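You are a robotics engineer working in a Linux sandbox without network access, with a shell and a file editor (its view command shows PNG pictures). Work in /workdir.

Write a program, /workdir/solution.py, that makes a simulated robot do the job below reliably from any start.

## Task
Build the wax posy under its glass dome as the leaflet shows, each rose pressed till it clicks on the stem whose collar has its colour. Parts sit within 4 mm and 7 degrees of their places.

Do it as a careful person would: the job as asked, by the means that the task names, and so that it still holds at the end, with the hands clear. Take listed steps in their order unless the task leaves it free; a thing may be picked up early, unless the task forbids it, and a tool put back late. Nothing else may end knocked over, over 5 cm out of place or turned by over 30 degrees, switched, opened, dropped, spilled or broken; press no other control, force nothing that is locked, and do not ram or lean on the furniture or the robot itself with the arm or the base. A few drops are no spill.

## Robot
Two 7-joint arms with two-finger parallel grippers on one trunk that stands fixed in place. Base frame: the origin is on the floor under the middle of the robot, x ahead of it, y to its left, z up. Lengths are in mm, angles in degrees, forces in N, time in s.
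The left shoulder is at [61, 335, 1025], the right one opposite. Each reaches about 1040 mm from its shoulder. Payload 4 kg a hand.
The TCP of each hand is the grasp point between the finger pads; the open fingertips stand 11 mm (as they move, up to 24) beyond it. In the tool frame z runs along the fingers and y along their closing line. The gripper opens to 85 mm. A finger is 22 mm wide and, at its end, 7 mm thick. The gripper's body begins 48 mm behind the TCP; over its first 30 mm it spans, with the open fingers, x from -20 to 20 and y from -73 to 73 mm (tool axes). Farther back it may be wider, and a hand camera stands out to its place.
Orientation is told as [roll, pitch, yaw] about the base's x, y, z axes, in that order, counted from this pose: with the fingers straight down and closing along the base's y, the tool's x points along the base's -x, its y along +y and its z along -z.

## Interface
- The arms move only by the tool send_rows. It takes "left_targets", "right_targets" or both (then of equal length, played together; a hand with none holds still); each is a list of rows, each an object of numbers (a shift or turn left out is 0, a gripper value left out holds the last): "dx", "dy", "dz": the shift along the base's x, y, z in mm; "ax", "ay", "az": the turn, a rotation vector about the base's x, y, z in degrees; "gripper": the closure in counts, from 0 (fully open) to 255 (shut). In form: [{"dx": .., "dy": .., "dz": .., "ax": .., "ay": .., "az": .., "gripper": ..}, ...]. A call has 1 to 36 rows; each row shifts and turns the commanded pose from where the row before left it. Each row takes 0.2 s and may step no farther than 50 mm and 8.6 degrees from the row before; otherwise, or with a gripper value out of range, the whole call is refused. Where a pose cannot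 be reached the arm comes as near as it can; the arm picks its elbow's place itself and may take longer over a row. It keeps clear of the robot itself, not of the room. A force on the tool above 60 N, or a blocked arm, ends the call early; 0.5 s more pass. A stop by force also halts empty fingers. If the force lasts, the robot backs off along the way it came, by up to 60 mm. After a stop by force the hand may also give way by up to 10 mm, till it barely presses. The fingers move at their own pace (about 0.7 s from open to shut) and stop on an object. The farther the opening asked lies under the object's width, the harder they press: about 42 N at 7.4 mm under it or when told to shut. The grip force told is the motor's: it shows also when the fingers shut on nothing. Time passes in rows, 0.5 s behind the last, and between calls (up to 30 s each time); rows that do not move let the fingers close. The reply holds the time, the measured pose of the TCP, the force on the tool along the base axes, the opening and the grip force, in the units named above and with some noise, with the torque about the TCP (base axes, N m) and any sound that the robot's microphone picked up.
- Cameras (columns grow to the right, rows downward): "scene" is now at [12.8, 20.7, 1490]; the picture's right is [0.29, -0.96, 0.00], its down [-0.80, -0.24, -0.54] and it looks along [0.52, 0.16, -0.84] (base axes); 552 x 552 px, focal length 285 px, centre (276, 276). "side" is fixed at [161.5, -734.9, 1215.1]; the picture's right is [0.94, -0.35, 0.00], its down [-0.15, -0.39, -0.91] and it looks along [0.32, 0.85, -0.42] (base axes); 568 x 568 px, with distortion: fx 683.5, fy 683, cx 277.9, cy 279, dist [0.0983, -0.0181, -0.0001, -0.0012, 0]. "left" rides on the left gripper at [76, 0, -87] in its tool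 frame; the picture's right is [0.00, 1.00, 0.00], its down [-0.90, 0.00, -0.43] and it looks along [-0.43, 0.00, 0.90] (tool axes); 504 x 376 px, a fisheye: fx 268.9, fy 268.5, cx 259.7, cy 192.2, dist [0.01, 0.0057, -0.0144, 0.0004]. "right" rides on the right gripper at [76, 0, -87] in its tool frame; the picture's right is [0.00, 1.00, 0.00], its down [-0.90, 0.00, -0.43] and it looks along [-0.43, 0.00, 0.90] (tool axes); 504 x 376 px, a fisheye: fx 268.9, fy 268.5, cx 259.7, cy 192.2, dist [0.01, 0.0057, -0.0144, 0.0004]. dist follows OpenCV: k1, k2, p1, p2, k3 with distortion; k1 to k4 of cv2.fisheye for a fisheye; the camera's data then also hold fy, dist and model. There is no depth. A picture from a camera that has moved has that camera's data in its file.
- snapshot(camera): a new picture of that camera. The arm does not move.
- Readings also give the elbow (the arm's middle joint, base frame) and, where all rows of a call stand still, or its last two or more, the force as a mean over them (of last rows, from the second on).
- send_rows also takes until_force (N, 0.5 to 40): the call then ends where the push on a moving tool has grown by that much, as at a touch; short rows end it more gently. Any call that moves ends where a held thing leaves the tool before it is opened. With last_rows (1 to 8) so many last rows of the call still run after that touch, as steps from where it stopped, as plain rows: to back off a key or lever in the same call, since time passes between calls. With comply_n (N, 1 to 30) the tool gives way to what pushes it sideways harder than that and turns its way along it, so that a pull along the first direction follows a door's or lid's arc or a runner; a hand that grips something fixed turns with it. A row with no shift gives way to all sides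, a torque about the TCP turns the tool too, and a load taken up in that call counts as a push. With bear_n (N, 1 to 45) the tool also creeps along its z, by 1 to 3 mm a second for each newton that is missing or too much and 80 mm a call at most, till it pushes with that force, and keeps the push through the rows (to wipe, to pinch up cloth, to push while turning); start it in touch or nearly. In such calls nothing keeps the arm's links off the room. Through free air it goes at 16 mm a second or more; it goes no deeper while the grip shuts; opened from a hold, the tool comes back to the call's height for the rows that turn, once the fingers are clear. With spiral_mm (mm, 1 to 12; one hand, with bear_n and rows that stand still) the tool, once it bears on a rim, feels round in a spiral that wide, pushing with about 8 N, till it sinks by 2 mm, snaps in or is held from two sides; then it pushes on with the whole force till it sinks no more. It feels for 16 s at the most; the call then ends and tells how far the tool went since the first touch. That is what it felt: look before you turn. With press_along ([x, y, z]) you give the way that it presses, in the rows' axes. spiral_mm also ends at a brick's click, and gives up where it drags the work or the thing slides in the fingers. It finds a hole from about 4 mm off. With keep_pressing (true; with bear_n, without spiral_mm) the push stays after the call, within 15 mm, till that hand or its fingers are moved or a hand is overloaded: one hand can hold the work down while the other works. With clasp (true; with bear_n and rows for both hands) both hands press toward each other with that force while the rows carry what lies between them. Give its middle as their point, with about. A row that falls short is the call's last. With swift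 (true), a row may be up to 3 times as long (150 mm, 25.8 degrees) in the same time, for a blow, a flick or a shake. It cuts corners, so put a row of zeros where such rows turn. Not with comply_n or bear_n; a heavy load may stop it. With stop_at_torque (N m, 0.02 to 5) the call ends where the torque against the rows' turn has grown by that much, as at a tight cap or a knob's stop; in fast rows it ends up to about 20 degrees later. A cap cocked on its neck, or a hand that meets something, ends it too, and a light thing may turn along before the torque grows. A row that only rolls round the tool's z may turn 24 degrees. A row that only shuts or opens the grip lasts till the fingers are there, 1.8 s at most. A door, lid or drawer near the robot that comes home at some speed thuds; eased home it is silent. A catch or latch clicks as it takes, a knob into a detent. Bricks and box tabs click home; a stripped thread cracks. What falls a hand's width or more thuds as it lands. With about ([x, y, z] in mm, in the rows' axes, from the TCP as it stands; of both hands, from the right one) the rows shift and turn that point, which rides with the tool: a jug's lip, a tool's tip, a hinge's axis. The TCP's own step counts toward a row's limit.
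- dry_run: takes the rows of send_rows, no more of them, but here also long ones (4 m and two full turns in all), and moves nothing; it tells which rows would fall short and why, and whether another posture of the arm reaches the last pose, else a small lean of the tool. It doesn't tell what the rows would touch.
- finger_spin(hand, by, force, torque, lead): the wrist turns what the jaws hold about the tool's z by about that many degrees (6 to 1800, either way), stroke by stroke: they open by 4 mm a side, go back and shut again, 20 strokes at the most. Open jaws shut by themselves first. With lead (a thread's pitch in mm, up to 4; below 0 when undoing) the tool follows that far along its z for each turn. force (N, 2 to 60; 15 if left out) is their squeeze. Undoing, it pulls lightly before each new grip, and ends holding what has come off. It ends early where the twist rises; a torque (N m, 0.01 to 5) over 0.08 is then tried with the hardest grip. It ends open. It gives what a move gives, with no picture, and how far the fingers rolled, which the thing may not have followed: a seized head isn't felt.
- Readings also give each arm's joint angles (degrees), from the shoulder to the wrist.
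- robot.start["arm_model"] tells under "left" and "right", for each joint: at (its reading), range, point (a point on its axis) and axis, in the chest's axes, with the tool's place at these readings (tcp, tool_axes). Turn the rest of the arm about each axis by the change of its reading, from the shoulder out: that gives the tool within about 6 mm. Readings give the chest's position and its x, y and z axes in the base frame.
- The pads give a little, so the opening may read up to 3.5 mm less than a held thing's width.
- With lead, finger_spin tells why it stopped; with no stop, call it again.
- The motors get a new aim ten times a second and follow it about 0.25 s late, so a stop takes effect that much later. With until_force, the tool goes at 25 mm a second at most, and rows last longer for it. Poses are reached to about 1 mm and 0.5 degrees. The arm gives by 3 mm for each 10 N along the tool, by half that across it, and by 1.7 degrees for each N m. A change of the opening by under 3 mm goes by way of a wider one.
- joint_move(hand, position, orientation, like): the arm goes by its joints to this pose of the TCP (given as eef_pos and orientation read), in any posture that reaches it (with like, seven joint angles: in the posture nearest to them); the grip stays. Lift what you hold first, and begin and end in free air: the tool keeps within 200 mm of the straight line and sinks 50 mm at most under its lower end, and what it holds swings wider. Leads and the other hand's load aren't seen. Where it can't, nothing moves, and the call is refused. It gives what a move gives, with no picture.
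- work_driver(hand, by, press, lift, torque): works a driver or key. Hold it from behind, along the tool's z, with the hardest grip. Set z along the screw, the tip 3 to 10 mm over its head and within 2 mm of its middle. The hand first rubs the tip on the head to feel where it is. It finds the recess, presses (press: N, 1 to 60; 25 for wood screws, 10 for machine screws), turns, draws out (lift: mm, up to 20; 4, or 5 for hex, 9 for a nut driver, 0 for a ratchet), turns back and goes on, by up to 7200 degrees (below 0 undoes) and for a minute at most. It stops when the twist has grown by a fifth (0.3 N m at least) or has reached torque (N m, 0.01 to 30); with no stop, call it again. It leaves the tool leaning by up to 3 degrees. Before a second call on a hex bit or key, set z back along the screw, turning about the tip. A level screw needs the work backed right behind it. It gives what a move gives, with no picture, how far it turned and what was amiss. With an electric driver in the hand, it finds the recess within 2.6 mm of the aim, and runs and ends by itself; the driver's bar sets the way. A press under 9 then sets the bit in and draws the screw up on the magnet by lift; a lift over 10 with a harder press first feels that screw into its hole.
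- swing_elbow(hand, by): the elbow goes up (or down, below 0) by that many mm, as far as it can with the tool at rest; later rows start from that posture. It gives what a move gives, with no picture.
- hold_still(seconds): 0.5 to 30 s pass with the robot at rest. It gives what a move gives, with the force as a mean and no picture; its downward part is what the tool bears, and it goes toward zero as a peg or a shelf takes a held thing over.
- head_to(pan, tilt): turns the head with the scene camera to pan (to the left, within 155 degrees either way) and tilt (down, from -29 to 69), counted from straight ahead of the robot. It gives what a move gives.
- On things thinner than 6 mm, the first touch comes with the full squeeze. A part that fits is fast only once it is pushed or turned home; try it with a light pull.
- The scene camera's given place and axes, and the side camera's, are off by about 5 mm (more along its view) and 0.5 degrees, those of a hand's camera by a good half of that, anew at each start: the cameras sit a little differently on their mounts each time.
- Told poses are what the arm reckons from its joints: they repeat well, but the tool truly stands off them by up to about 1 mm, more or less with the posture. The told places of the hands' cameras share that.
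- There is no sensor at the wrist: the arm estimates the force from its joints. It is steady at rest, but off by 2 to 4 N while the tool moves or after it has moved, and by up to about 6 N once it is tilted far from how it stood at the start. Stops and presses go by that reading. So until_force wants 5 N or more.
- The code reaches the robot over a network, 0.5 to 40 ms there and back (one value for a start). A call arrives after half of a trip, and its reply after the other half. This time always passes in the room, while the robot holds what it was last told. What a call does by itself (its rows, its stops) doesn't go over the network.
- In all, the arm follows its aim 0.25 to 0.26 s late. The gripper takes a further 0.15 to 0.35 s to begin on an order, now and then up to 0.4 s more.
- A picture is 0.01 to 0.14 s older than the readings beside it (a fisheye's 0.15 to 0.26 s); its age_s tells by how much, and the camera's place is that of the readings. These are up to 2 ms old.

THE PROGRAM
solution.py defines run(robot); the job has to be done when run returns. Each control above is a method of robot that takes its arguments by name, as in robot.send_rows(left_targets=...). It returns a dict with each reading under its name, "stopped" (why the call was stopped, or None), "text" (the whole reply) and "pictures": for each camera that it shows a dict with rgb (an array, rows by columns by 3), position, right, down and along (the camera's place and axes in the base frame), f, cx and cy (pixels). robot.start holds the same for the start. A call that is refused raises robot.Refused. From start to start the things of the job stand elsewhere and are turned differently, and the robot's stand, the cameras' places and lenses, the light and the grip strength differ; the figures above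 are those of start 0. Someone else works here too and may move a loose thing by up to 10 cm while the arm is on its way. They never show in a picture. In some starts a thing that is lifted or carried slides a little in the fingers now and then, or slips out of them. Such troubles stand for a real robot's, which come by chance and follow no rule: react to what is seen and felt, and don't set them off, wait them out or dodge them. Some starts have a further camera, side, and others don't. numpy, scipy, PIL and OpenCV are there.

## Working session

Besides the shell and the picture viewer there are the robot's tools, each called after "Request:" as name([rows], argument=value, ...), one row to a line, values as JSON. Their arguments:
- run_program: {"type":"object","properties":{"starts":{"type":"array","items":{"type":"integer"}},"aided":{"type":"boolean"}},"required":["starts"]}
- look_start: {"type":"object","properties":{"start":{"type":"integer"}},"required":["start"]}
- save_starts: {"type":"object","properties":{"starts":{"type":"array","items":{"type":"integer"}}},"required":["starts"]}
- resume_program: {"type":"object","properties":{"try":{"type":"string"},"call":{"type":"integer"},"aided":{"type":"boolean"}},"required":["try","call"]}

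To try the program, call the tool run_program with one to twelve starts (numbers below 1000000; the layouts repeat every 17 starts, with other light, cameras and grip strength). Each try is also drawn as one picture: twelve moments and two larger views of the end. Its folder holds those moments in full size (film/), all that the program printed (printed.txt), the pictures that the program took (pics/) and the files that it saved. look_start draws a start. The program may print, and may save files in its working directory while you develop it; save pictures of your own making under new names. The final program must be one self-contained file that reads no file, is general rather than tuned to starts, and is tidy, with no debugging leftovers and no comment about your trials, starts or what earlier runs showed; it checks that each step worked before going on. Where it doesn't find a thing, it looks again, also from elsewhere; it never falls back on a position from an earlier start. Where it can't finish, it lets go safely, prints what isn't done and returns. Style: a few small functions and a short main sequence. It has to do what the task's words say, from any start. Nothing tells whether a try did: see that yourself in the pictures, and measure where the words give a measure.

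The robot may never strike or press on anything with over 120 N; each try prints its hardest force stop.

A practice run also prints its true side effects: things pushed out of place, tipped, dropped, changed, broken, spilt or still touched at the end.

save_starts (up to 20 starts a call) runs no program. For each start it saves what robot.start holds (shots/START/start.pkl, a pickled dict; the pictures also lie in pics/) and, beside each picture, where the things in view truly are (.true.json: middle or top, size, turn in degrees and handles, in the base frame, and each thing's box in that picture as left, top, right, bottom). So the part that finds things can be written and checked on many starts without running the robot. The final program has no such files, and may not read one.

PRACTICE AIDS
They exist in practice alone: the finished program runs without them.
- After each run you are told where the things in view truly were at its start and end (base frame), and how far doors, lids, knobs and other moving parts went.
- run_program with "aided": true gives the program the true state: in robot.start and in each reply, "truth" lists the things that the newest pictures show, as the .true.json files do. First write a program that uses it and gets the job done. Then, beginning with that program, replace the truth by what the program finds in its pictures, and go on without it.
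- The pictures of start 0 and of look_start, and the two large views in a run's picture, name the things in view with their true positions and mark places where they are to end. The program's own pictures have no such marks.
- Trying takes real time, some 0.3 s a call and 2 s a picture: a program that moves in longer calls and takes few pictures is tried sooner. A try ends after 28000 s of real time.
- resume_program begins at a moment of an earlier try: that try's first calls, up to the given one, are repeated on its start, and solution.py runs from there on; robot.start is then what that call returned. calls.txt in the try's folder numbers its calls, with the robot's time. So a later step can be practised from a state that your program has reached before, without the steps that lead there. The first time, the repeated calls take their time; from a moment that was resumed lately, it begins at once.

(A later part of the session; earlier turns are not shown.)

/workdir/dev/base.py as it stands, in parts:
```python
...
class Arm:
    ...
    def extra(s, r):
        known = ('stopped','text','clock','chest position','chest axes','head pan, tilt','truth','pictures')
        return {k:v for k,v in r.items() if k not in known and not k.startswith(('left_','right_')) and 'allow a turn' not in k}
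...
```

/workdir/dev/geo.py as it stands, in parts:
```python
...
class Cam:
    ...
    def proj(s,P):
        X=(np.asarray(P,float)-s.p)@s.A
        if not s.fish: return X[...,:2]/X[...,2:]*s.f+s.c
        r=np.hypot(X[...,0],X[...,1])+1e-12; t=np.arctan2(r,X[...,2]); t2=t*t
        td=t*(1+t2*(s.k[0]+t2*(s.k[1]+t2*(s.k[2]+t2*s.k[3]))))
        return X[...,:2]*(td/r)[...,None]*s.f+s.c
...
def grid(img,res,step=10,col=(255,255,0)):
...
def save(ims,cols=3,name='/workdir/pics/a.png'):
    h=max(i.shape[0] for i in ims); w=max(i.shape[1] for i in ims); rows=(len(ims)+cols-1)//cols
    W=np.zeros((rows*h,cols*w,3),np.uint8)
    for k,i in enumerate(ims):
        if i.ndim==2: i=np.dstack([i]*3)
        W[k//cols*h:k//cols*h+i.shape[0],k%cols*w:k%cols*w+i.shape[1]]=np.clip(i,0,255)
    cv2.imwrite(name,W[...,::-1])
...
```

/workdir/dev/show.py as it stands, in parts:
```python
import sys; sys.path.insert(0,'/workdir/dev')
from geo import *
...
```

Request:
run_program(starts=[1,35,52], aided=true)

```text
start 1: the program ran to its end; ended at 272 s after 211 calls; force stops 0; side effects: none; picture: runs/010_start1/film.png
truly, at the start (base frame, mm): green stem holder middle [309.0, 73.0, 756.0], turned 164.0 degrees; short stem middle [460.0, -67.0, 771.0], turned -91.0 degrees; medium stem middle [459.0, -147.0, 777.0], turned -91.0 degrees; long stem middle [460.0, -107.0, 784.0], turned -91.0 degrees; tall stem middle [458.0, -187.0, 798.0], turned -91.0 degrees; wax leaf middle [414.0, -246.0, 743.0], turned 17.0 degrees; wax leaf middle [417.0, 215.0, 743.0], turned 20.0 degrees; wax leaf middle [528.0, -27.0, 743.0], turned -8.0 degrees; glass dome middle [431.0, 387.0, 831.0], turned -145.0 degrees; yellow wax rose middle [632.0, -255.0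, 757.0], turned -63.0 degrees; red wax rose middle [317.0, -23.0, 757.0], turned 163.0 degrees; pink wax rose middle [330.0, -249.0, 757.0], turned -52.0 degrees; white wax rose middle [490.0, 259.0, 757.0], turned -36.0 degrees; stem rest middle [459.0, -127.0, 752.0], turned -91.0 degrees; rose rest middle [350.0, -140.0, 749.0], turned -90.0 degrees; leaflet middle [632.0, 9.0, 888.0], turned -87.0 degrees
truly, at the end (base frame, mm): green stem holder middle [449.0, 50.0, 774.0], turned 152.0 degrees; short stem middle [436.0, 25.0, 785.0], turned -34.0 degrees; medium stem middle [435.0, 75.0, 792.0], turned -150.0 degrees; long stem middle [480.0, 50.0, 798.0], turned -90.0 degrees; tall stem middle [450.0, 49.0, 812.0], turned -89.0 degrees; wax leaf middle [414.0, -246.0, 743.0], turned 17.0 degrees; wax leaf middle [417.0, 215.0, 743.0], turned 20.0 degrees; wax leaf middle [528.0, -27.0, 743.0], turned -8.0 degrees; glass dome middle [449.0, 50.0, 849.0], turned -145.0 degrees; yellow wax rose middle [438.0, 26.0, 815.0], turned 84.0 degrees; red wax rose middle [437.0, 76.0, 828.0], turned 17.0 degrees; pink wax rose middle [483.0, 50.0, 842.0], turned -151.0 degrees; white wax rose middle [452.0, 49.0, 870.0], turned -37.0 degrees; leaflet middle [632.0, 9.0, 888.0], turned -87.0 degrees; walnut base middle [450.0, 50.0, 753.0], turned -90.0 degrees; stem rest middle [458.0, -129.0, 752.0], turned -91.0 degrees
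wall 313.4969696998596

start 35: the program ran to its end; ended at 276 s after 217 calls; force stops 0; side effects: none; picture: runs/010_start35/film.png
truly, at the start (base frame, mm): green stem holder middle [309.0, 73.0, 756.0], turned 164.0 degrees; short stem middle [460.0, -67.0, 771.0], turned -91.0 degrees; medium stem middle [459.0, -147.0, 777.0], turned -91.0 degrees; long stem middle [460.0, -107.0, 784.0], turned -91.0 degrees; tall stem middle [458.0, -187.0, 798.0], turned -91.0 degrees; wax leaf middle [414.0, -246.0, 743.0], turned 17.0 degrees; wax leaf middle [417.0, 215.0, 743.0], turned 20.0 degrees; wax leaf middle [528.0, -27.0, 743.0], turned -8.0 degrees; glass dome middle [430.0, 387.0, 831.0], turned -145.0 degrees; yellow wax rose middle [632.0, -254.0, 757.0], turned -63.0 degrees; red wax rose middle [317.0, -23.0, 757.0], turned 163.0 degrees; pink wax rose middle [330.0, -249.0, 757.0], turned -52.0 degrees; white wax rose middle [490.0, 260.0, 757.0], turned -36.0 degrees; stem rest middle [459.0, -127.0, 752.0], turned -91.0 degrees; leaflet middle [632.0, 9.0, 888.0], turned -87.0 degrees; rose rest middle [350.0, -140.0, 749.0], turned -90.0 degrees
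truly, at the end (base frame, mm): green stem holder middle [450.0, 50.0, 774.0], turned 151.0 degrees; short stem middle [436.0, 24.0, 785.0], turned -32.0 degrees; medium stem middle [436.0, 74.0, 792.0], turned -148.0 degrees; long stem middle [480.0, 52.0, 798.0], turned -92.0 degrees; tall stem middle [449.0, 51.0, 812.0], turned -97.0 degrees; wax leaf middle [414.0, -246.0, 743.0], turned 17.0 degrees; wax leaf middle [417.0, 215.0, 743.0], turned 20.0 degrees; wax leaf middle [528.0, -27.0, 743.0], turned -8.0 degrees; glass dome middle [450.0, 51.0, 849.0], turned -147.0 degrees; yellow wax rose middle [436.0, 24.0, 815.0], turned 86.0 degrees; red wax rose middle [438.0, 74.0, 828.0], turned 16.0 degrees; pink wax rose middle [481.0, 54.0, 841.0], turned -144.0 degrees; white wax rose middle [448.0, 52.0, 870.0], turned -38.0 degrees; leaflet middle [632.0, 9.0, 888.0], turned -87.0 degrees; walnut base middle [450.0, 50.0, 753.0], turned -90.0 degrees; stem rest middle [458.0, -128.0, 752.0], turned -91.0 degrees
wall 317.49209237098694

start 52: the program ran to its end; ended at 285 s after 219 calls; force stops 0; side effects: none; picture: runs/010_start52/film.png
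truly, at the start (base frame, mm): green stem holder middle [309.0, 73.0, 756.0], turned 164.0 degrees; short stem middle [460.0, -67.0, 771.0], turned -91.0 degrees; medium stem middle [459.0, -147.0, 777.0], turned -91.0 degrees; long stem middle [460.0, -107.0, 784.0], turned -91.0 degrees; tall stem middle [458.0, -187.0, 798.0], turned -91.0 degrees; wax leaf middle [414.0, -246.0, 743.0], turned 17.0 degrees; wax leaf middle [417.0, 215.0, 743.0], turned 20.0 degrees; wax leaf middle [528.0, -27.0, 743.0], turned -8.0 degrees; glass dome middle [431.0, 387.0, 831.0], turned -145.0 degrees; yellow wax rose middle [632.0, -255.0, 757.0], turned -63.0 degrees; red wax rose middle [317.0, -23.0, 757.0], turned 163.0 degrees; pink wax rose middle [330.0, -249.0, 757.0], turned -52.0 degrees; white wax rose middle [490.0, 259.0, 757.0], turned -36.0 degrees; leaflet middle [632.0, 9.0, 888.0], turned -87.0 degrees; stem rest middle [459.0, -127.0, 752.0], turned -91.0 degrees; leaf rest middle [525.0, -135.0, 751.0], turned -90.0 degrees
truly, at the end (base frame, mm): green stem holder middle [449.0, 51.0, 774.0], turned 149.0 degrees; short stem middle [435.0, 25.0, 785.0], turned -33.0 degrees; medium stem middle [435.0, 75.0, 792.0], turned -153.0 degrees; long stem middle [480.0, 49.0, 798.0], turned -93.0 degrees; tall stem middle [450.0, 50.0, 812.0], turned -91.0 degrees; wax leaf middle [414.0, -246.0, 743.0], turned 17.0 degrees; wax leaf middle [417.0, 215.0, 743.0], turned 20.0 degrees; wax leaf middle [528.0, -27.0, 743.0], turned -8.0 degrees; glass dome middle [450.0, 50.0, 849.0], turned -145.0 degrees; yellow wax rose middle [436.0, 24.0, 815.0], turned 85.0 degrees; red wax rose middle [434.0, 73.0, 828.0], turned 17.0 degrees; pink wax rose middle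 [482.0, 49.0, 841.0], turned -143.0 degrees; white wax rose middle [452.0, 50.0, 870.0], turned -38.0 degrees; leaflet middle [632.0, 9.0, 888.0], turned -87.0 degrees; walnut base middle [450.0, 50.0, 753.0], turned -90.0 degrees; stem rest middle [460.0, -128.0, 752.0], turned -91.0 degrees
wall 321.0422508716583
```

```bash
cd /workdir; for s in 1 35 52; do echo; echo == $s; cat runs/010_start$s/out.txt | cut -c1-190; done
```

```text
== 1
yellow w 38.1 off [1.6 1.9] [('short ', [435.0, 25.0, 785.0], -32.0, 0), ('yellow', [437.0, 26.0, 828.0], 85.0, 1)]
   6.0 [1.4 1.8 6.4] [-1.2 -1.8  0.2] 
   4.5 [1.4 2.  5.2] [-0.2 -1.3  0.9] 
   3.0 [1.  1.8 3.5] [-0.1 -1.9  2.9] 
   1.5 [0.8 1.5 2.6] [-1.1 -2.5  1.9] {'heard': 'snap'}
   0.0 [0.7 1.6 1.8] [-2.9 -0.6  3.1] 
   -1.5 [0.9 1.7 1.6] [-3.7 -0.7  4.5] 
   -3.0 [0.7 1.9 1.5] [-4.4 -1.4  7.5] 
   -4.5 [2.3 3.6 1. ] [-5.6 -1.7 16.4] 
   -6.0 [3.6 5.3 0.3] [-2.3 -0.7 24.1] 
   -7.5 [ 7.6  2.4 -3.1] [ 2.8  1.3 31. ] 
[('short ', [438.0, 25.0, 784.0], -33.0, 8), ('yellow', [443.0, 26.0, 813.0], 85.0, 9)]
[('green ', [451.0, 49.0, 774.0], 150.0, 0), ('short ', [437.0, 25.0, 785.0], -35.0, 3), ('yellow', [439.0, 25.0, 815.0], 83.0, 3)]
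red w 38.4 off [0.8 1.2] [('medium', [436.0, 74.0, 791.0], -151.0, 0), ('red wa', [437.0, 75.0, 844.0], 16.0, 4)]
   6.0 [1.  1.1 6.3] [ 0.4 -1.5  2.5] 
   4.5 [1.1 1.1 4.9] [ 0.  -1.1  2. ] 
   3.0 [1.2 1.2 2.9] [-0.2 -0.8  0.4] 
   1.5 [1.1 1.4 2. ] [-1.4 -0.4 -0.2] 
   0.0 [1.3 1.2 0.4] [ 0.2 -0.9  2.1] 
   -1.5 [ 1.1  1.3 -0.4] [0.1 0.4 1.7] 
   -3.0 [ 1.9  2.  -1.6] [0.6 0.  4.1] {'heard': 'snap'}
   -4.5 [ 1.6  2.  -1.7] [ 0.1 -0.1  5.1] 
   -6.0 [ 1.9  2.5 -1.9] [-0.1 -1.1  7.4] 
   -7.5 [ 1.9  2.1 -2.1] [ 0.8 -0.7 15.8] 
   -9.0 [ 2.3  2.4 -2.4] [ 1.2 -1.3 24.3] 
   -10.5 [ 3.9  4.3 -4.1] [ 3.  -1.1 30.8] 
[('medium', [437.0, 75.0, 790.0], -150.0, 6), ('red wa', [440.0, 77.0, 827.0], 16.0, 6)]
[('green ', [450.0, 49.0, 774.0], 151.0, 0), ('medium', [436.0, 75.0, 792.0], -150.0, 3), ('red wa', [437.0, 75.0, 828.0], 16.0, 3)]
pink w 38.8 off [ 0.8 -1.3] [('long s', [479.0, 50.0, 798.0], -89.0, 0), ('pink w', [482.0, 50.0, 855.0], -151.0, 7)]
   6.0 [ 0.7 -1.5  7.2] [-1.5  1.9  6.2] 
   4.5 [ 0.6 -1.4  3.8] [0.2 0.5 2.6] 
   3.0 [ 0.5 -1.4  2.5] [-0.3 -0.5  2.4] 
   1.5 [ 0.5 -1.1  1.9] [ 0.5 -1.7  2.2] 
   0.0 [ 0.7 -1.4  0.1] [-1.4 -1.2  1.6] 
   -1.5 [ 0.9 -1.3 -0.3] [-2.5 -0.9  2.1] 
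   -3.0 [ 0.9 -1.2 -0.6] [-2.2  0.4  4.4] 
   -4.5 [ 2.1 -0.9 -0.9] [-1.3  1.1  7.6] 
   -6.0 [ 2.2 -0.7 -1. ] [-0.8  0.6  9.6] 
   -7.5 [ 2.2 -0.8 -1.4] [-0.4  0.3 18.3] 
   -9.0 [ 2.3  0.3 -1.6] [-0.4 -0.9 28.2] 
[('long s', [481.0, 52.0, 797.0], -90.0, 6), ('pink w', [483.0, 51.0, 840.0], -151.0, 7)]
[('green ', [450.0, 50.0, 774.0], 152.0, 0), ('long s', [480.0, 50.0, 798.0], -90.0, 3), ('pink w', [483.0, 50.0, 842.0], -151.0, 3)]
white w 38.1 off [0. 0.] [('tall s', [450.0, 50.0, 812.0], -88.0, 0), ('white ', [450.0, 50.0, 884.0], -36.0, 1)]
   6.0 [-0.3  0.3  5.8] [0.2 0.  0.1] 
   4.5 [-0.2  0.   3.6] [-0.2 -0.7  0.5] 
   3.0 [-0.2 -0.2  2.6] [ 0.2 -0.4  0.8] 
   1.5 [-0.4 -0.1  1.6] [ 0.4 -0.3  1. ] 
   0.0 [ 0.  -0.3 -0.3] [ 0.5 -0.4  1.4] {'heard': 'snap'}
   -1.5 [ 0.1 -0.4 -0.4] [ 0.2 -0.2  3.4] 
   -3.0 [ 0.4 -0.7 -0.6] [-0.3  0.2  6.7] 
   -4.5 [ 0.5  0.  -0.6] [-0.2 -0.1  8.6] 
   -6.0 [ 0.6 -0.4 -0.7] [-0.9  0.8 11.8] 
   -7.5 [ 0.7 -1.1 -0.9] [-2.   0.6 22.3] 
   -9.0 [ 2.8 -2.1 -2.2] [ 0.  -0.3 33.5] 
[('tall s', [451.0, 49.0, 812.0], -89.0, 2), ('white ', [453.0, 48.0, 869.0], -37.0, 2)]
[('green ', [449.0, 50.0, 774.0], 152.0, 0), ('tall s', [450.0, 49.0, 812.0], -89.0, 2), ('white ', [452.0, 48.0, 870.0], -37.0, 2)]
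knob 22.0 31.0
dome F [-1.2 -0.5 -4.8] 22.0 [('glass ', [430.0, 387.0, 1002.0], -145.0, 0)]
[('glass ', [449.0, 50.0, 893.0], -145.0, 0)]
[449.2  50.  947.1] {} [('glass ', [449.0, 50.0, 850.0], -145.0, 0)]
[('green ', [449.0, 50.0, 774.0], 152.0, 0), ('short ', [436.0, 25.0, 785.0], -34.0, 4), ('medium', [435.0, 75.0, 792.0], -150.0, 4), ('long s', [480.0, 50.0, 798.0], -90.0, 3), ('tall s', [

== 35
yellow w 37.9 off [0.7 2.4] [('short ', [435.0, 25.0, 785.0], -32.0, 0), ('yellow', [436.0, 24.0, 830.0], 86.0, 5)]
   6.0 [1.  3.  5.7] [ 0.4  1.7 -0.8] 
   4.5 [1.1 2.8 4.6] [ 0.1  1.6 -0.9] 
   3.0 [1.  2.9 2.6] [-0.2  1.9 -0.1] 
   1.5 [0.9 2.7 1.6] [-0.1  0.8  0.7] 
   0.0 [1.  2.9 0. ] [0.7 1.  2. ] 
   -1.5 [ 0.9  3.  -0.9] [0.4 1.2 2. ] 
   -3.0 [ 0.9  3.4 -1.3] [-0.4  1.   4.9] 
   -4.5 [ 1.   3.4 -1.5] [-0.4  1.5  6.7] 
   -6.0 [ 1.3  3.6 -1.6] [-0.6  1.5  8.1] 
   -7.5 [ 0.9  4.6 -2.3] [-1.3  0.6 17.5] 
   -9.0 [ 1.3  5.6 -3. ] [-3.4  4.5 27.1] {'heard': 'snap'}
   -10.5 [  0.8   1.5 -10.1] [-2.5  2.2 25.5] 
   -12.0 [  2.9   0.3 -11.3] [ 0.2  0.8 25.4] 
[('short ', [437.0, 24.0, 784.0], -32.0, 1), ('yellow', [437.0, 23.0, 814.0], 86.0, 1)]
[('green ', [450.0, 49.0, 774.0], 151.0, 0), ('short ', [436.0, 25.0, 785.0], -32.0, 2), ('yellow', [435.0, 25.0, 815.0], 86.0, 2)]
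red w 38.4 off [1.5 0.3] [('medium', [435.0, 74.0, 791.0], -151.0, 0), ('red wa', [438.0, 73.0, 842.0], 13.0, 0)]
   6.0 [1.7 0.6 6. ] [-0.3 -0.7  0. ] 
   4.5 [1.5 0.7 4.9] [-0.5 -0.3  0.8] 
   3.0 [1.7 0.4 2.8] [-1.4 -0.5  1.2] 
   1.5 [1.7 0.4 1.9] [-1.4 -0.5  1. ] 
   0.0 [0.9 1.1 0. ] [-3.1  0.1  3.9] {'heard': 'snap'}
   -1.5 [ 0.9  1.1 -0.1] [-2.6  0.   4.9] 
   -3.0 [ 1.1  1.3 -0.3] [-3.3 -0.3  7.8] 
   -4.5 [ 1.4  1.1 -0.4] [-3.1 -0.4  9.7] 
   -6.0 [ 1.9  1.5 -0.4] [-4.4 -2.2 16.2] 
   -7.5 [ 4.7  1.7 -2. ] [-0.7  0.2 23.9] 
   -9.0 [ 5.5  1.6 -5.5] [ 1.9 -0.4 28.2] 
[('medium', [438.0, 74.0, 790.0], -149.0, 5), ('red wa', [441.0, 74.0, 827.0], 16.0, 6)]
[('green ', [450.0, 49.0, 774.0], 151.0, 0), ('medium', [435.0, 74.0, 791.0], -148.0, 1), ('red wa', [436.0, 74.0, 828.0], 16.0, 1)]
pink w 38.9 off [-0. -0.] [('long s', [479.0, 50.0, 798.0], -91.0, 0), ('pink w', [479.0, 49.0, 855.0], -142.0, 1)]
   6.0 [ 0.  -0.4  6.3] [-0.6 -0.4  1.8] 
   4.5 [ 0.2 -0.1  5.3] [ 0.2 -0.6  1.8] 
   3.0 [ 0.3 -0.1  3. ] [0.5 0.6 0.5] 
   1.5 [ 0.3 -0.3  2. ] [1.3 1.1 0.4] 
   0.0 [0.6 0.1 1.2] [0.7 0.7 2.8] 
   -1.5 [ 0.7 -0.1  0.7] [0.3 0.5 4. ] {'heard': 'snap'}
   -3.0 [0.8 0.1 0.6] [ 1.1 -0.2  6.6] 
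   -4.5 [0.6 0.2 0.5] [ 1.2 -1.   8.3] 
   -6.0 [ 1.3  0.7 -0.1] [-0.7 -1.1 18.6] 
   -7.5 [ 2.3  2.4 -1. ] [ 1.2 -0.2 26.1] 
   -9.0 [-0.5  0.8 -7.3] [-0.5 -0.6 26.5] 
   -10.5 [-0.2  1.  -8.5] [ 0.3 -0.3 27.1] 
   -12.0 [  0.3   1.3 -10.1] [-0.2  0.6 27.1] 
[('long s', [479.0, 50.0, 797.0], -92.0, 0), ('pink w', [479.0, 50.0, 840.0], -143.0, 1)]
[('green ', [450.0, 49.0, 774.0], 151.0, 0), ('long s', [480.0, 51.0, 798.0], -91.0, 3), ('pink w', [480.0, 53.0, 841.0], -143.0, 3)]
white w 37.9 off [0. 0.] [('tall s', [450.0, 49.0, 812.0], -95.0, 0), ('white ', [449.0, 51.0, 884.0], -36.0, 0)]
   6.0 [ 0.  -0.4  5.4] [0.8 0.7 1.4] 
   4.5 [ 0.1 -0.3  4.7] [0.  0.6 1.5] 
   3.0 [ 0.  -0.3  2.4] [-0.1  0.5  1.5] 
   1.5 [-0.1 -0.4  1.4] [0.  0.7 1.2] 
   0.0 [ 0.1 -0.7  0.7] [0.  0.3 3.2] 
   -1.5 [ 0.2 -0.6 -0.3] [ 0.3 -0.2  4.4] {'heard': 'snap'}
   -3.0 [ 0.4 -0.9 -0.5] [-0.1  0.5  7.7] 
   -4.5 [ 0.4 -1.  -0.5] [ 0.9 -0.3  8.7] 
   -6.0 [ 0.3 -0.7 -0.8] [ 0.7  0.  17.1] 
   -7.5 [ 2.8 -2.1 -1.8] [ 1.4 -0.1 26.8] 
   -9.0 [ 0.3  0.5 -8. ] [ 1.   0.6 28. ] 
   -10.5 [ 0.9  0.5 -9. ] [ 1.6  1.5 27.9] 
   -12.0 [  0.5   0.2 -10.2] [ 1.4  1.6 28.8] 
[('tall s', [450.0, 50.0, 812.0], -97.0, 1), ('white ', [450.0, 51.0, 869.0], -38.0, 1)]
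[('green ', [450.0, 50.0, 774.0], 151.0, 0), ('tall s', [449.0, 51.0, 812.0], -97.0, 2), ('white ', [448.0, 52.0, 870.0], -38.0, 2)]
knob 22.1 31.4
dome F [ 1.4 -0.4 -3.3] 22.1 [('glass ', [431.0, 388.0, 998.0], -147.0, 0)]
[('glass ', [450.0, 51.0, 890.0], -147.0, 0)]
[450.4  50.7 949.9] {} [('glass ', [450.0, 51.0, 849.0], -147.0, 0)]
[('green ', [450.0, 50.0, 774.0], 151.0, 0), ('short ', [436.0, 24.0, 785.0], -32.0, 0), ('medium', [436.0, 74.0, 792.0], -148.0, 3), ('long s', [480.0, 52.0, 798.0], -92.0, 3), ('tall s', [

== 52
yellow w 37.9 off [ 0. -0.] [('short ', [436.0, 25.0, 785.0], -33.0, 0), ('yellow', [436.0, 25.0, 827.0], 86.0, 2)]
   6.0 [0.5 0.5 5.7] [ 1.3 -0.2  1. ] 
   4.5 [0.4 0.6 4.9] [-1.  -1.9  0.5] 
   3.0 [0.6 0.7 3. ] [ 0.6 -1.4  1.7] 
   1.5 [0.6 0.7 1.9] [ 0.4 -1.4  2. ] 
   0.0 [-0.2  1.5  1.2] [-1.7 -1.2  2.7] {'heard': 'snap'}
   -1.5 [0.1 1.7 1.1] [-2.3 -1.6  5.1] 
   -3.0 [-0.1  1.7  1. ] [-2.  -1.6  6.4] 
   -4.5 [0.3 1.5 0.7] [-3.8 -0.1 13.5] 
   -6.0 [ 3.6  0.4 -1.1] [-0.2 -1.5 20.9] 
   -7.5 [ 1.6 -1.7 -8. ] [ 3.1 -1.5 21.4] 
   -9.0 [ 2.8 -0.7 -8.8] [ 2.2 -3.  22.7] 
   -10.5 [  3.   -0.9 -10.2] [ 3.8 -2.  23. ] 
   -12.0 [  2.6  -1.5 -11.5] [ 4.  -1.1 22.4] 
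[('short ', [436.0, 25.0, 784.0], -33.0, 4), ('yellow', [438.0, 24.0, 814.0], 85.0, 5)]
[('green ', [450.0, 50.0, 774.0], 149.0, 0), ('short ', [435.0, 25.0, 785.0], -33.0, 3), ('yellow', [437.0, 24.0, 815.0], 85.0, 3)]
red w 38.4 off [ 1.5 -0.1] [('medium', [436.0, 76.0, 791.0], -153.0, 0), ('red wa', [439.0, 75.0, 842.0], 14.0, 1)]
   6.0 [ 1.8 -0.   7.3] [0.  1.6 3.8] 
   4.5 [2.1 0.8 7.2] [-0.2  0.1  5.5] 
   3.0 [2.7 0.8 6.9] [0.5 0.1 6.8] 
   1.5 [2.1 1.8 6.5] [ 1.7  1.  12.9] 
   0.0 [ 1.7 -3.1 -2.6] [-1.2 -1.7 11.3] {'heard': 'snap'}
   -1.5 [ 1.9 -3.  -2.7] [-1.  -1.8 13.3] 
   -3.0 [ 2.  -2.8 -2.8] [-0.1 -2.4 15.7] 
   -4.5 [ 2.  -2.2 -3.1] [ 1.2 -2.8 17.7] 
   -6.0 [ 2.6 -1.1 -3.3] [ 0.5 -1.5 18.2] 
   -7.5 [ 3.3 -0.6 -3.6] [ 0.2 -0.8 20.2] 
   -9.0 [ 4.1  1.6 -6.3] [ 4.3 -0.1 24.7] 
   -10.5 [ -0.1  -0.6 -11. ] [ 2.5 -0.2 22.6] 
   -12.0 [  0.2   0.2 -12. ] [ 2.5  0.2 24.3] 
[('medium', [436.0, 76.0, 791.0], -153.0, 2), ('red wa', [437.0, 75.0, 827.0], 17.0, 2)]
[('green ', [449.0, 51.0, 774.0], 149.0, 0), ('medium', [435.0, 75.0, 792.0], -153.0, 3), ('red wa', [434.0, 73.0, 828.0], 17.0, 3)]
pink w 38.9 off [-0.  0.] [('long s', [478.0, 50.0, 798.0], -92.0, 0), ('pink w', [480.0, 51.0, 856.0], -142.0, 1)]
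   6.0 [-0.6  0.2  5.9] [1.2 0.5 0.4] 
   4.5 [-0.1  0.5  4.6] [0.5 1.8 0.5] 
   3.0 [-0.3  0.3  2.4] [0.8 1.5 0.6] 
   1.5 [-0.1  0.2  1.5] [1.  2.5 0.7] 
   0.0 [0.  0.3 0.4] [0.4 1.8 1.7] 
   -1.5 [-0.4  0.  -0.7] [-0.5 -1.1  3.1] {'heard': 'snap'}
   -3.0 [-0.5 -0.3 -0.8] [ 0.6 -1.3  3.8] 
   -4.5 [ 0.5 -0.2 -0.8] [ 0.4 -0.5  7.6] 
   -6.0 [ 1.  -0.1 -0.9] [ 0.5 -0.4  8.3] 
   -7.5 [ 1.7  0.6 -1.4] [-0.1 -2.7 15.8] 
   -9.0 [ 0.8  4.3 -3.5] [ 3.5  1.1 22.3] 
   -10.5 [  0.6  -1.5 -11.3] [ 0.9  1.  23.7] 
   -12.0 [  0.7  -1.2 -11.8] [ 0.9  1.4 24.8] 
[('long s', [480.0, 50.0, 797.0], -93.0, 2), ('pink w', [481.0, 49.0, 840.0], -143.0, 2)]
[('green ', [450.0, 51.0, 774.0], 149.0, 0), ('long s', [480.0, 49.0, 798.0], -93.0, 3), ('pink w', [482.0, 48.0, 841.0], -143.0, 3)]
white w 37.9 off [ 2.3 -0.9] [('tall s', [449.0, 51.0, 812.0], -91.0, 0), ('white ', [453.0, 50.0, 884.0], -37.0, 0)]
   6.0 [ 2.5 -1.2  7.5] [0.4 0.7 3.8] 
   4.5 [ 2.8 -1.   7.4] [0.4 0.4 5.8] 
   3.0 [ 3.4 -1.9  7.3] [0.3 0.9 8. ] 
   1.5 [ 3.6 -1.5  6.9] [ 1.  -0.1 17.3] 
   0.0 [ 1.3 -0.3 -4.4] [0.8 0.6 9.9] 
   -1.5 [ 1.9 -0.3 -4.2] [0.4 0.4 6.3] 
   -3.0 [ 1.7 -0.8 -4.3] [0.4 0.  7.9] 
   -4.5 [ 2.5 -1.  -4.4] [ 0.5 -0.1  9.5] 
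   -6.0 [ 2.9 -1.2 -4.6] [-0.1  0.  12.6] 
   -7.5 [ 3.7 -1.6 -4.6] [ 0.3  0.2 13.9] 
   -9.0 [ 3.4 -1.6 -4.7] [ 0.4  0.3 15.6] 
   -10.5 [ 3.7 -2.3 -5.9] [ 0.5  0.  23.9] 
   -12.0 [  3.3  -1.  -10.7] [ 2.1 -1.  24.9] {'heard': 'snap'}
[('tall s', [450.0, 50.0, 812.0], -91.0, 2), ('white ', [453.0, 50.0, 869.0], -38.0, 5)]
[('green ', [449.0, 51.0, 774.0], 149.0, 0), ('tall s', [450.0, 50.0, 812.0], -91.0, 2), ('white ', [452.0, 50.0, 870.0], -38.0, 2)]
knob 22.1 21.6
dome F [ 0.2 -0.8 -3.5] 22.1 [('glass ', [431.0, 387.0, 1001.0], -145.0, 0)]
[('glass ', [449.0, 50.0, 892.0], -145.0, 0)]
[449.8  50.5 947. ] {} [('glass ', [450.0, 50.0, 849.0], -145.0, 0)]
[('green ', [449.0, 51.0, 774.0], 149.0, 0), ('short ', [435.0, 25.0, 785.0], -33.0, 3), ('medium', [435.0, 75.0, 792.0], -153.0, 3), ('long s', [480.0, 49.0, 798.0], -93.0, 3), ('tall s', [
```

```bash
cd /workdir; cat > dev/layouts.py <<'E'
import re,numpy as np
def load():
    L={}
    for ln in open('/workdir/truth.txt'):
        if ln.startswith('=='): cur=L.setdefault(int(ln.split()[2]),[]); continue
        m=re.match(r'\s+(.*?) (\[.*?\]) (\[.*?\]) (\S+) (\S+) (\[.*\])',ln)
        if m: cur.append(dict(name=m[1],c=np.array(eval(m[2])),size=eval(m[3]),yaw=float(m[4]),tilt=float(m[5])))
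    return L
E
python3 - <<'E'
import sys; sys.path.insert(0,'/workdir/dev')
from geo import *; from layouts import load
L=load(); ims=[]
for s,T in L.items():
    im=np.full((330,500,3),235,np.uint8); k=0.52
    px=lambda x,y:(int((500-y)*k),int((860-x)*k))
    for g in range(300,900,100): cv2.line(im,px(g,500),px(g,-460),(200,200,200)); cv2.putText(im,str(g),px(g,500),0,0.3,(0,0,0))
    for g in range(-400,500,100): cv2.line(im,px(860,g),px(200,g),(200,200,200) if g else (150,150,150))
    for t in sorted(T,key=lambda t:'rest' not in t['name']):
        n=t['name']; x,y,z=t['c']; a=np.radians(t['yaw'])
        if 'rest' in n or 'leaflet' in n:
            u=np.array([np.cos(a),np.sin(a)])*t['size'][0]/2; v=np.array([-np.sin(a),np.cos(a)])*t['size'][1]/2
            cv2.fillConvexPoly(im,np.array([px(*(t['c'][:2]+i*u+j*v)) for i,j in((1,1),(1,-1),(-1,-1),(-1,1))]),(220,180,120) if 'rest' in n else (255,255,255))
        elif 'wax leaf' in n:
            h=np.array([-np.sin(a),np.cos(a)]); cv2.line(im,px(*(t['c'][:2]-24*h)),px(*(t['c'][:2]+24*h)),(0,170,0),3); cv2.circle(im,px(*(t['c'][:2]+10*h)),6,(0,170,0),-1)
            if t['tilt']!=73 or z!=743: cv2.putText(im,f"{t['tilt']:.0f} z{z:.0f}",px(x+12,y),0,0.4,(200,0,0))
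        else:
            col={'glass':(100,200,255),'green':(0,90,0),'walnu':(110,60,30),'pink ':(255,120,180),'red w':(200,0,0),'white':(150,150,150),'yello':(220,190,0)}.get(n[:5],(0,0,0))
            cv2.circle(im,px(x,y),max(2,int(t['size'][0]/2*k)),col,-1)
            if t['tilt']: cv2.putText(im,f"{t['tilt']:.0f}",px(x+12,y),0,0.4,(200,0,0))
    cv2.putText(im,str(s),(40,20),0,0.7,(0,0,255),2); cv2.rectangle(im,(0,0),(499,329),(0,0,0)); ims.append(im)
save(ims,4)
E
```

```text
(no output)
```

View /workdir/pics/a.png

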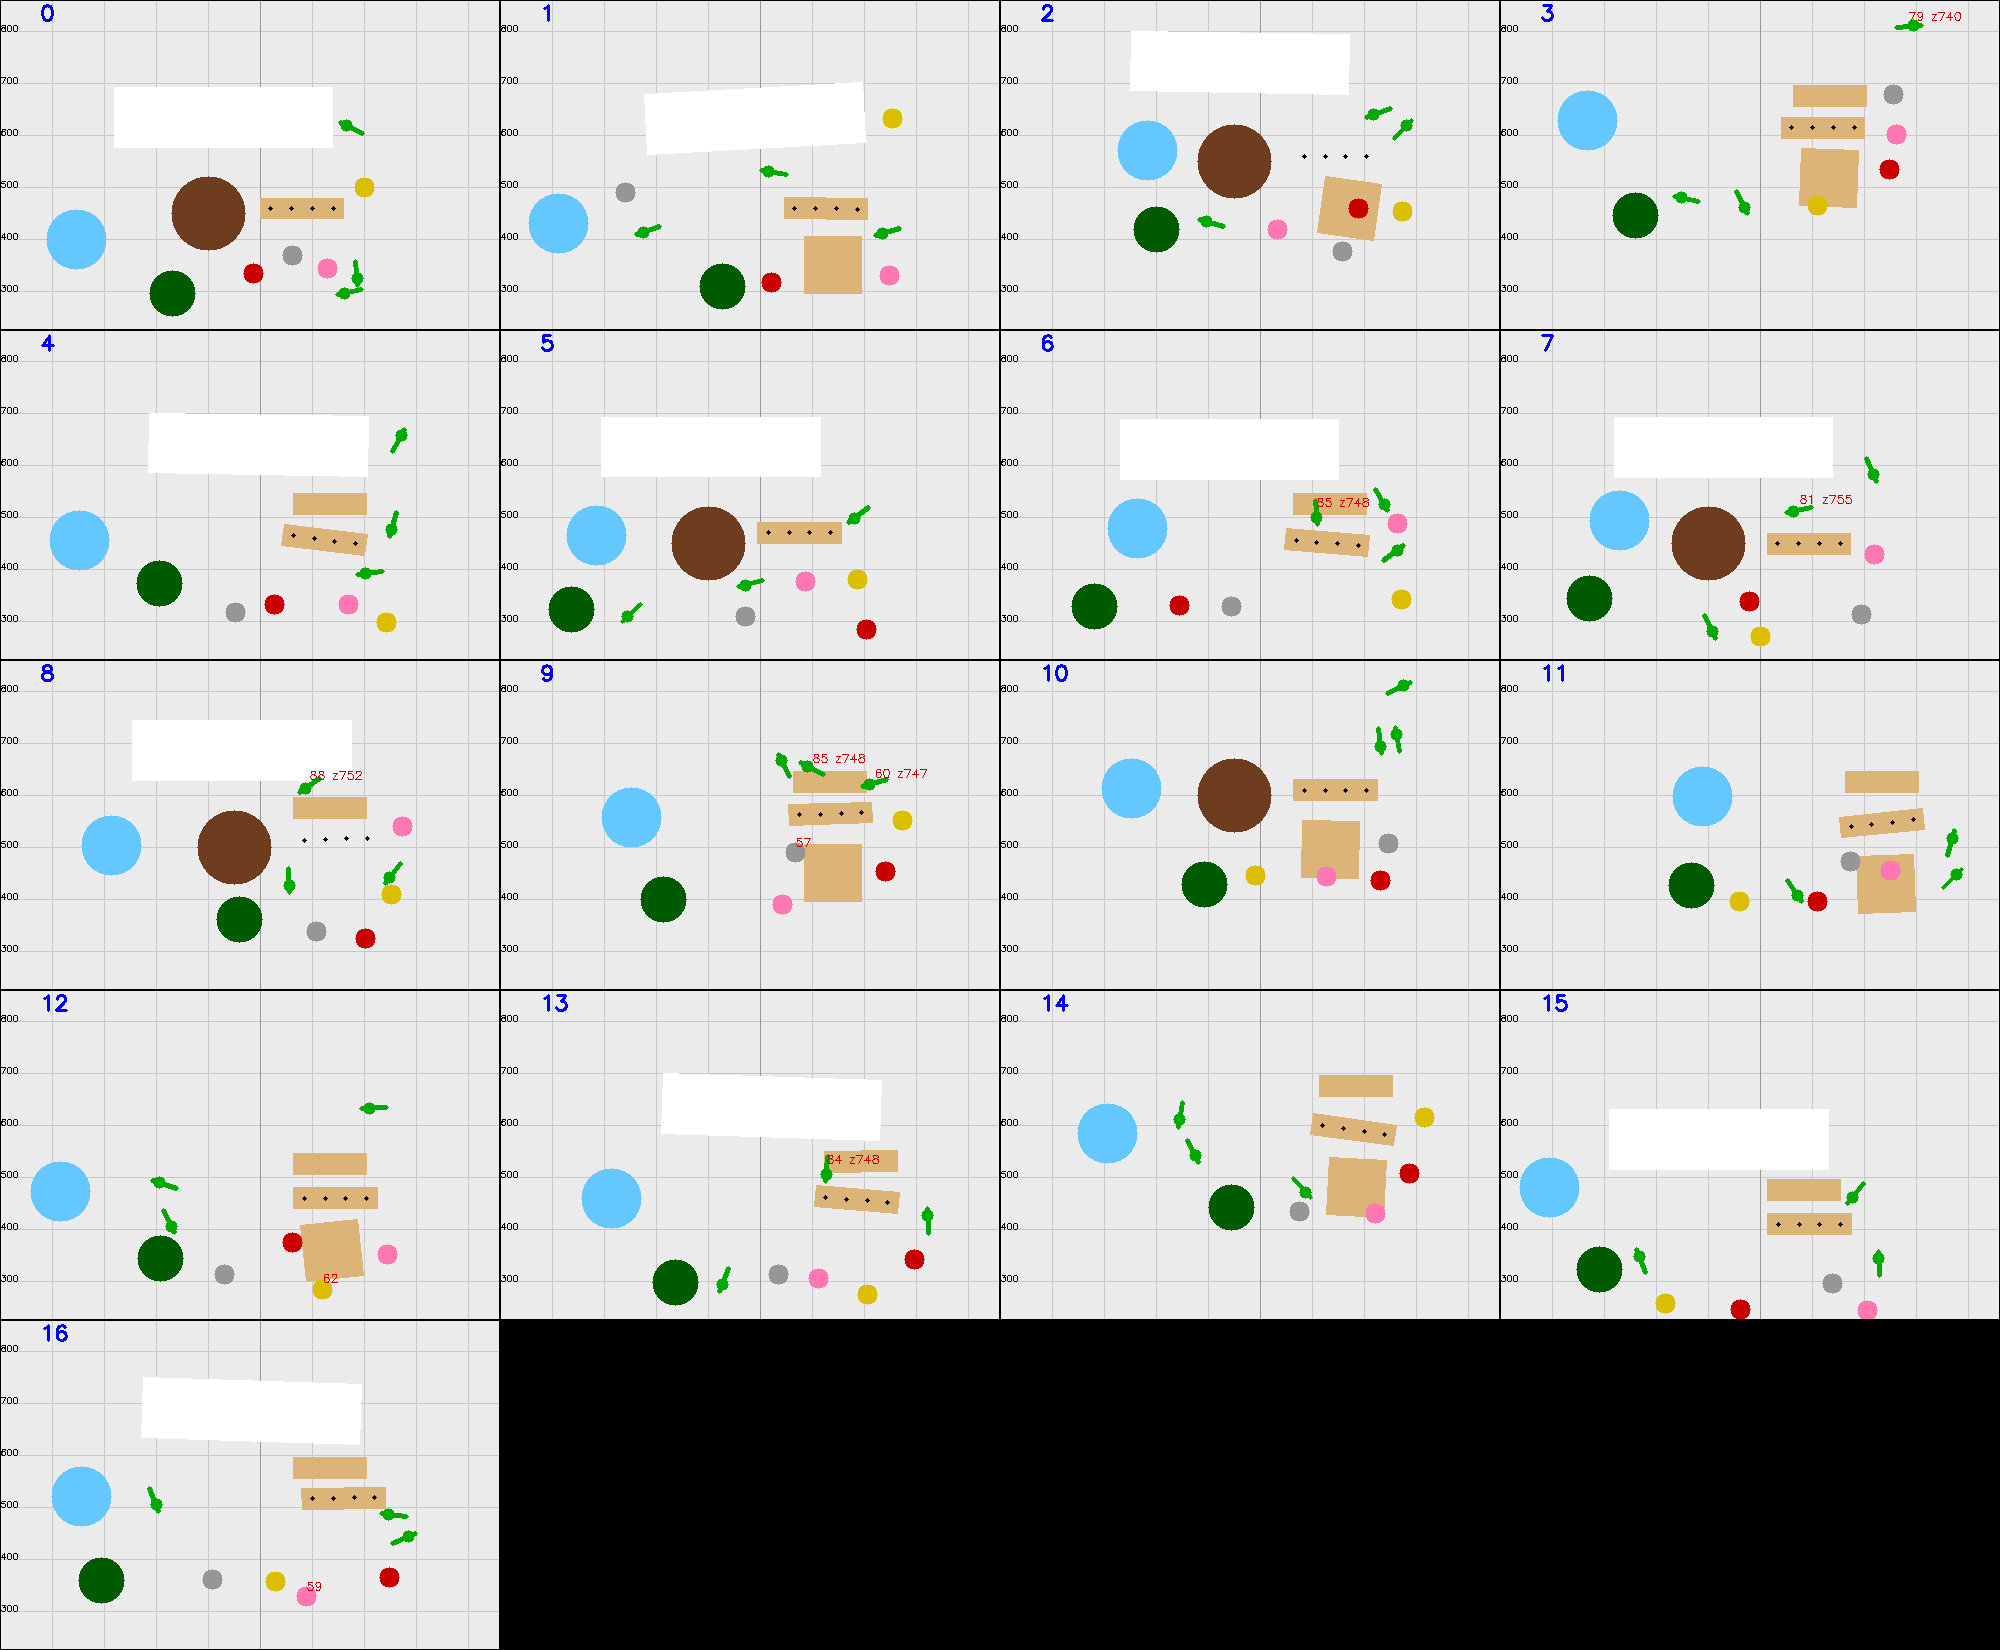

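```bash
cd /workdir; cat > dev/col.py <<'E'
import sys,json,glob; sys.path.insert(0,'/workdir/dev')
from geo import *; from layouts import load
import matplotlib; matplotlib.use('Agg'); import matplotlib.pyplot as plt
L=load(); D={}; tabs=[]
for s in range(17):
    st=pickle.load(open(f'shots/{s}/start.pkl','rb'))
    for cam in ('left','right'):
        c=Cam(st['pictures'][cam]); im=cv2.GaussianBlur(c.rgb.astype(np.float32),(0,0),0.8)+4
        lg=np.log(im); a=lg[...,0]-lg[...,1]; b=lg[...,2]-lg[...,1]
        m=(b-a>np.percentile((b-a)[im[...,1]>60],80))&(im[...,1]>60)
        t=np.median(im[m],0); tabs.append(t); print(s,cam,t.round(),np.log(t/t[1]).round(2)[[0,2]],end=' | ')
        n=lg-np.log(t)
        def add(k,P):
            uv=np.round(c.proj(P)).astype(int); ok=(uv[:,0]>20)&(uv[:,0]<484)&(uv[:,1]>5)&(uv[:,1]<225)
            D.setdefault(k,[]).append(n[uv[ok,1],uv[ok,0]])
        rng=np.random.default_rng(0)
        def disc(r0,r1,k=60):
            r=np.sqrt(rng.uniform(r0*r0,r1*r1,k)); an=rng.uniform(0,6.28,k); return np.c_[r*np.cos(an),r*np.sin(an),0*r]
        D.setdefault('table',[]).append(n[m][::400])
        for T in L[s]:
            nm=T['name']
            if 'wax rose' in nm and T['tilt']==0: add(nm[:5],T['c']+[0,0,10]+disc(0,13))
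            if 'wax leaf' in nm: add('leaf',T['c']+[0,0,4]+disc(0,4,30))
            if 'holder' in nm: add('holder',T['c']-[0,0,10]+disc(0,38))
            if 'walnut' in nm: add('base',T['c']+[0,0,5]+disc(0,62,150))
            if 'rose rest' in nm: add('wood',T['c']+disc(0,40))
            if 'dome' in nm: add('gold',T['c']+[0,0,85]+disc(0,6,30))
    print()
fig,ax=plt.subplots(1,2,figsize=(18,9))
cols=dict(table='b',pink='hotpink',red='r',white='gray',yello='gold',leaf='lime',holder='darkgreen',base='saddlebrown',wood='tan',gold='orange')
for k,v in D.items():
    v=np.concatenate(v); c=cols[[q for q in cols if k.startswith(q)][0]]
    ax[0].scatter(v[:,0]-v[:,1],v[:,2]-v[:,1],s=2,c=c); ax[1].scatter(v[:,0]-v[:,2],v[:,1],s=2,c=c)
    print(k,len(v),np.percentile(v[:,0]-v[:,1],[5,50,95]).round(2),np.percentile(v[:,2]-v[:,1],[5,50,95]).round(2),np.percentile(v[:,1],[5,50,95]).round(2))
ax[0].grid();ax[1].grid(); plt.tight_layout(); plt.savefig('pics/a.png',dpi=90)
E
python3 dev/col.py
```

```text
Traceback (most recent call last):
  File "/workdir/dev/col.py", line 3, in <module>
    import matplotlib; matplotlib.use('Agg'); import matplotlib.pyplot as plt
    ^^^^^^^^^^^^^^^^^
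ModuleNotFoundError: No module named 'matplotlib'
```

```bash
cd /workdir; cat >> dev/geo.py <<'E'
def scatter(sets,xr,yr,size=900,step=0.5):
    im=np.full((size,size,3),255,np.uint8)
    X=lambda x:((np.asarray(x)-xr[0])/(xr[1]-xr[0])*size).astype(int); Y=lambda y:((yr[1]-np.asarray(y))/(yr[1]-yr[0])*size).astype(int)
    for g in np.arange(-10,10,step):
        cv2.line(im,(int(X(g)),0),(int(X(g)),size),(220,220,220)); cv2.line(im,(0,int(Y(g))),(size,int(Y(g))),(220,220,220))
        cv2.putText(im,f'{g:.2f}',(int(X(g)),size-5),0,0.4,(0,0,0)); cv2.putText(im,f'{g:.2f}',(2,int(Y(g))),0,0.4,(0,0,0))
    for x,y,c in sets:
        for u,v in zip(X(x),Y(y)): cv2.circle(im,(int(u),int(v)),1,c,-1)
    return im
E
python3 - <<'E'
s=open('/workdir/dev/col.py').read()
s=s.replace("import matplotlib; matplotlib.use('Agg'); import matplotlib.pyplot as plt\n","")
s=s[:s.index('fig,ax')]+'''
cols=dict(table=(0,0,255),pink=(255,105,180),red=(220,0,0),white=(130,130,130),yello=(230,220,0),leaf=(0,255,0),holder=(0,90,0),base=(110,50,20),wood=(210,180,140),gold=(255,140,0))
A=[];B=[]
for k,v in D.items():
    v=np.concatenate(v); c=cols[[q for q in cols if k.startswith(q)][0]]
    A.append((v[:,0]-v[:,1],v[:,2]-v[:,1],c)); B.append((v[:,0]-v[:,2],v[:,1],c))
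    print(k,len(v),np.percentile(v[:,0]-v[:,1],[5,50,95]).round(2),np.percentile(v[:,2]-v[:,1],[5,50,95]).round(2),np.percentile(v[:,1],[5,50,95]).round(2))
save([scatter(A,(-0.6,2.4),(-2.4,0.6)),scatter(B,(-0.5,3),(-3,0.7))],2)
'''
open('/workdir/dev/col.py','w').write(s)
E
python3 dev/col.py
```

```text
0 left [119. 135. 140.] [-0.12  0.04] | 0 right [116. 134. 139.] [-0.14  0.04] | 
1 left [143. 167. 192.] [-0.16  0.14] | 1 right [155. 169. 184.] [-0.09  0.09] | 
2 left [114. 124. 131.] [-0.08  0.06] | 2 right [132. 146. 158.] [-0.1   0.08] | 
3 left [164. 178. 190.] [-0.08  0.06] | 3 right [142. 164. 182.] [-0.14  0.11] | 
4 left [135. 139. 140.] [-0.03  0.01] | 4 right [140. 160. 171.] [-0.13  0.07] | 
5 left [158. 180. 194.] [-0.13  0.08] | 5 right [128. 144. 155.] [-0.12  0.07] | 
6 left [121. 142. 156.] [-0.16  0.09] | 6 right [122. 137. 138.] [-0.11  0.01] | 
7 left [156. 173. 188.] [-0.1   0.09] | 7 right [150. 169. 180.] [-0.12  0.06] | 
8 left [140. 154. 157.] [-0.09  0.02] | 8 right [128. 144. 148.] [-0.12  0.02] | 
9 left [169. 184. 190.] [-0.08  0.03] | 9 right [158. 167. 173.] [-0.05  0.04] | 
10 left [126. 144. 157.] [-0.14  0.08] | 10 right [117. 132. 143.] [-0.12  0.08] | 
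11 left [113. 125. 132.] [-0.1   0.06] | 11 right [105. 116. 124.] [-0.1   0.07] | 
12 left [135. 144. 150.] [-0.07  0.04] | 12 right [102. 111. 113.] [-0.08  0.02] | 
13 left [132. 148. 157.] [-0.12  0.06] | 13 right [141. 146. 150.] [-0.04  0.03] | 
14 left [134. 150. 155.] [-0.11  0.03] | 14 right [133. 150. 156.] [-0.11  0.04] | 
15 left [129. 146. 154.] [-0.12  0.06] | 15 right [115. 130. 140.] [-0.12  0.07] | 
16 left [128. 138. 147.] [-0.08  0.06] | 16 right [109. 125. 139.] [-0.14  0.11] | 
table 2723 [-0.01  0.    0.02] [-0.02  0.    0.01] [-0.29  0.    0.14]
gold 270 [0.15 0.37 0.43] [-1.25 -1.13 -0.59] [-0.17 -0.02  0.44]
holder 1047 [-0.16 -0.12 -0.09] [-0.5  -0.42 -0.39] [-1.14 -0.63 -0.45]
pink  1379 [0.54 0.64 0.73] [0.04 0.08 0.11] [-1.   -0.69 -0.42]
red w 1542 [0.85 1.19 1.52] [-0.06 -0.    0.07] [-2.08 -1.55 -1.05]
base 1483 [0.28 0.39 0.49] [-0.39 -0.27 -0.16] [-1.1  -0.68 -0.39]
leaf 2218 [-0.31 -0.27 -0.17] [-0.79 -0.69 -0.49] [-0.48  0.04  0.18]
white 1140 [0.13 0.15 0.17] [-0.19 -0.16 -0.13] [-0.43 -0.16  0.06]
yello 1178 [0.24 0.33 0.38] [-1.28 -0.98 -0.49] [-0.75 -0.4  -0.12]
wood 867 [0.28 0.32 0.59] [-0.52 -0.45 -0.21] [-0.67 -0.01  0.17]
```

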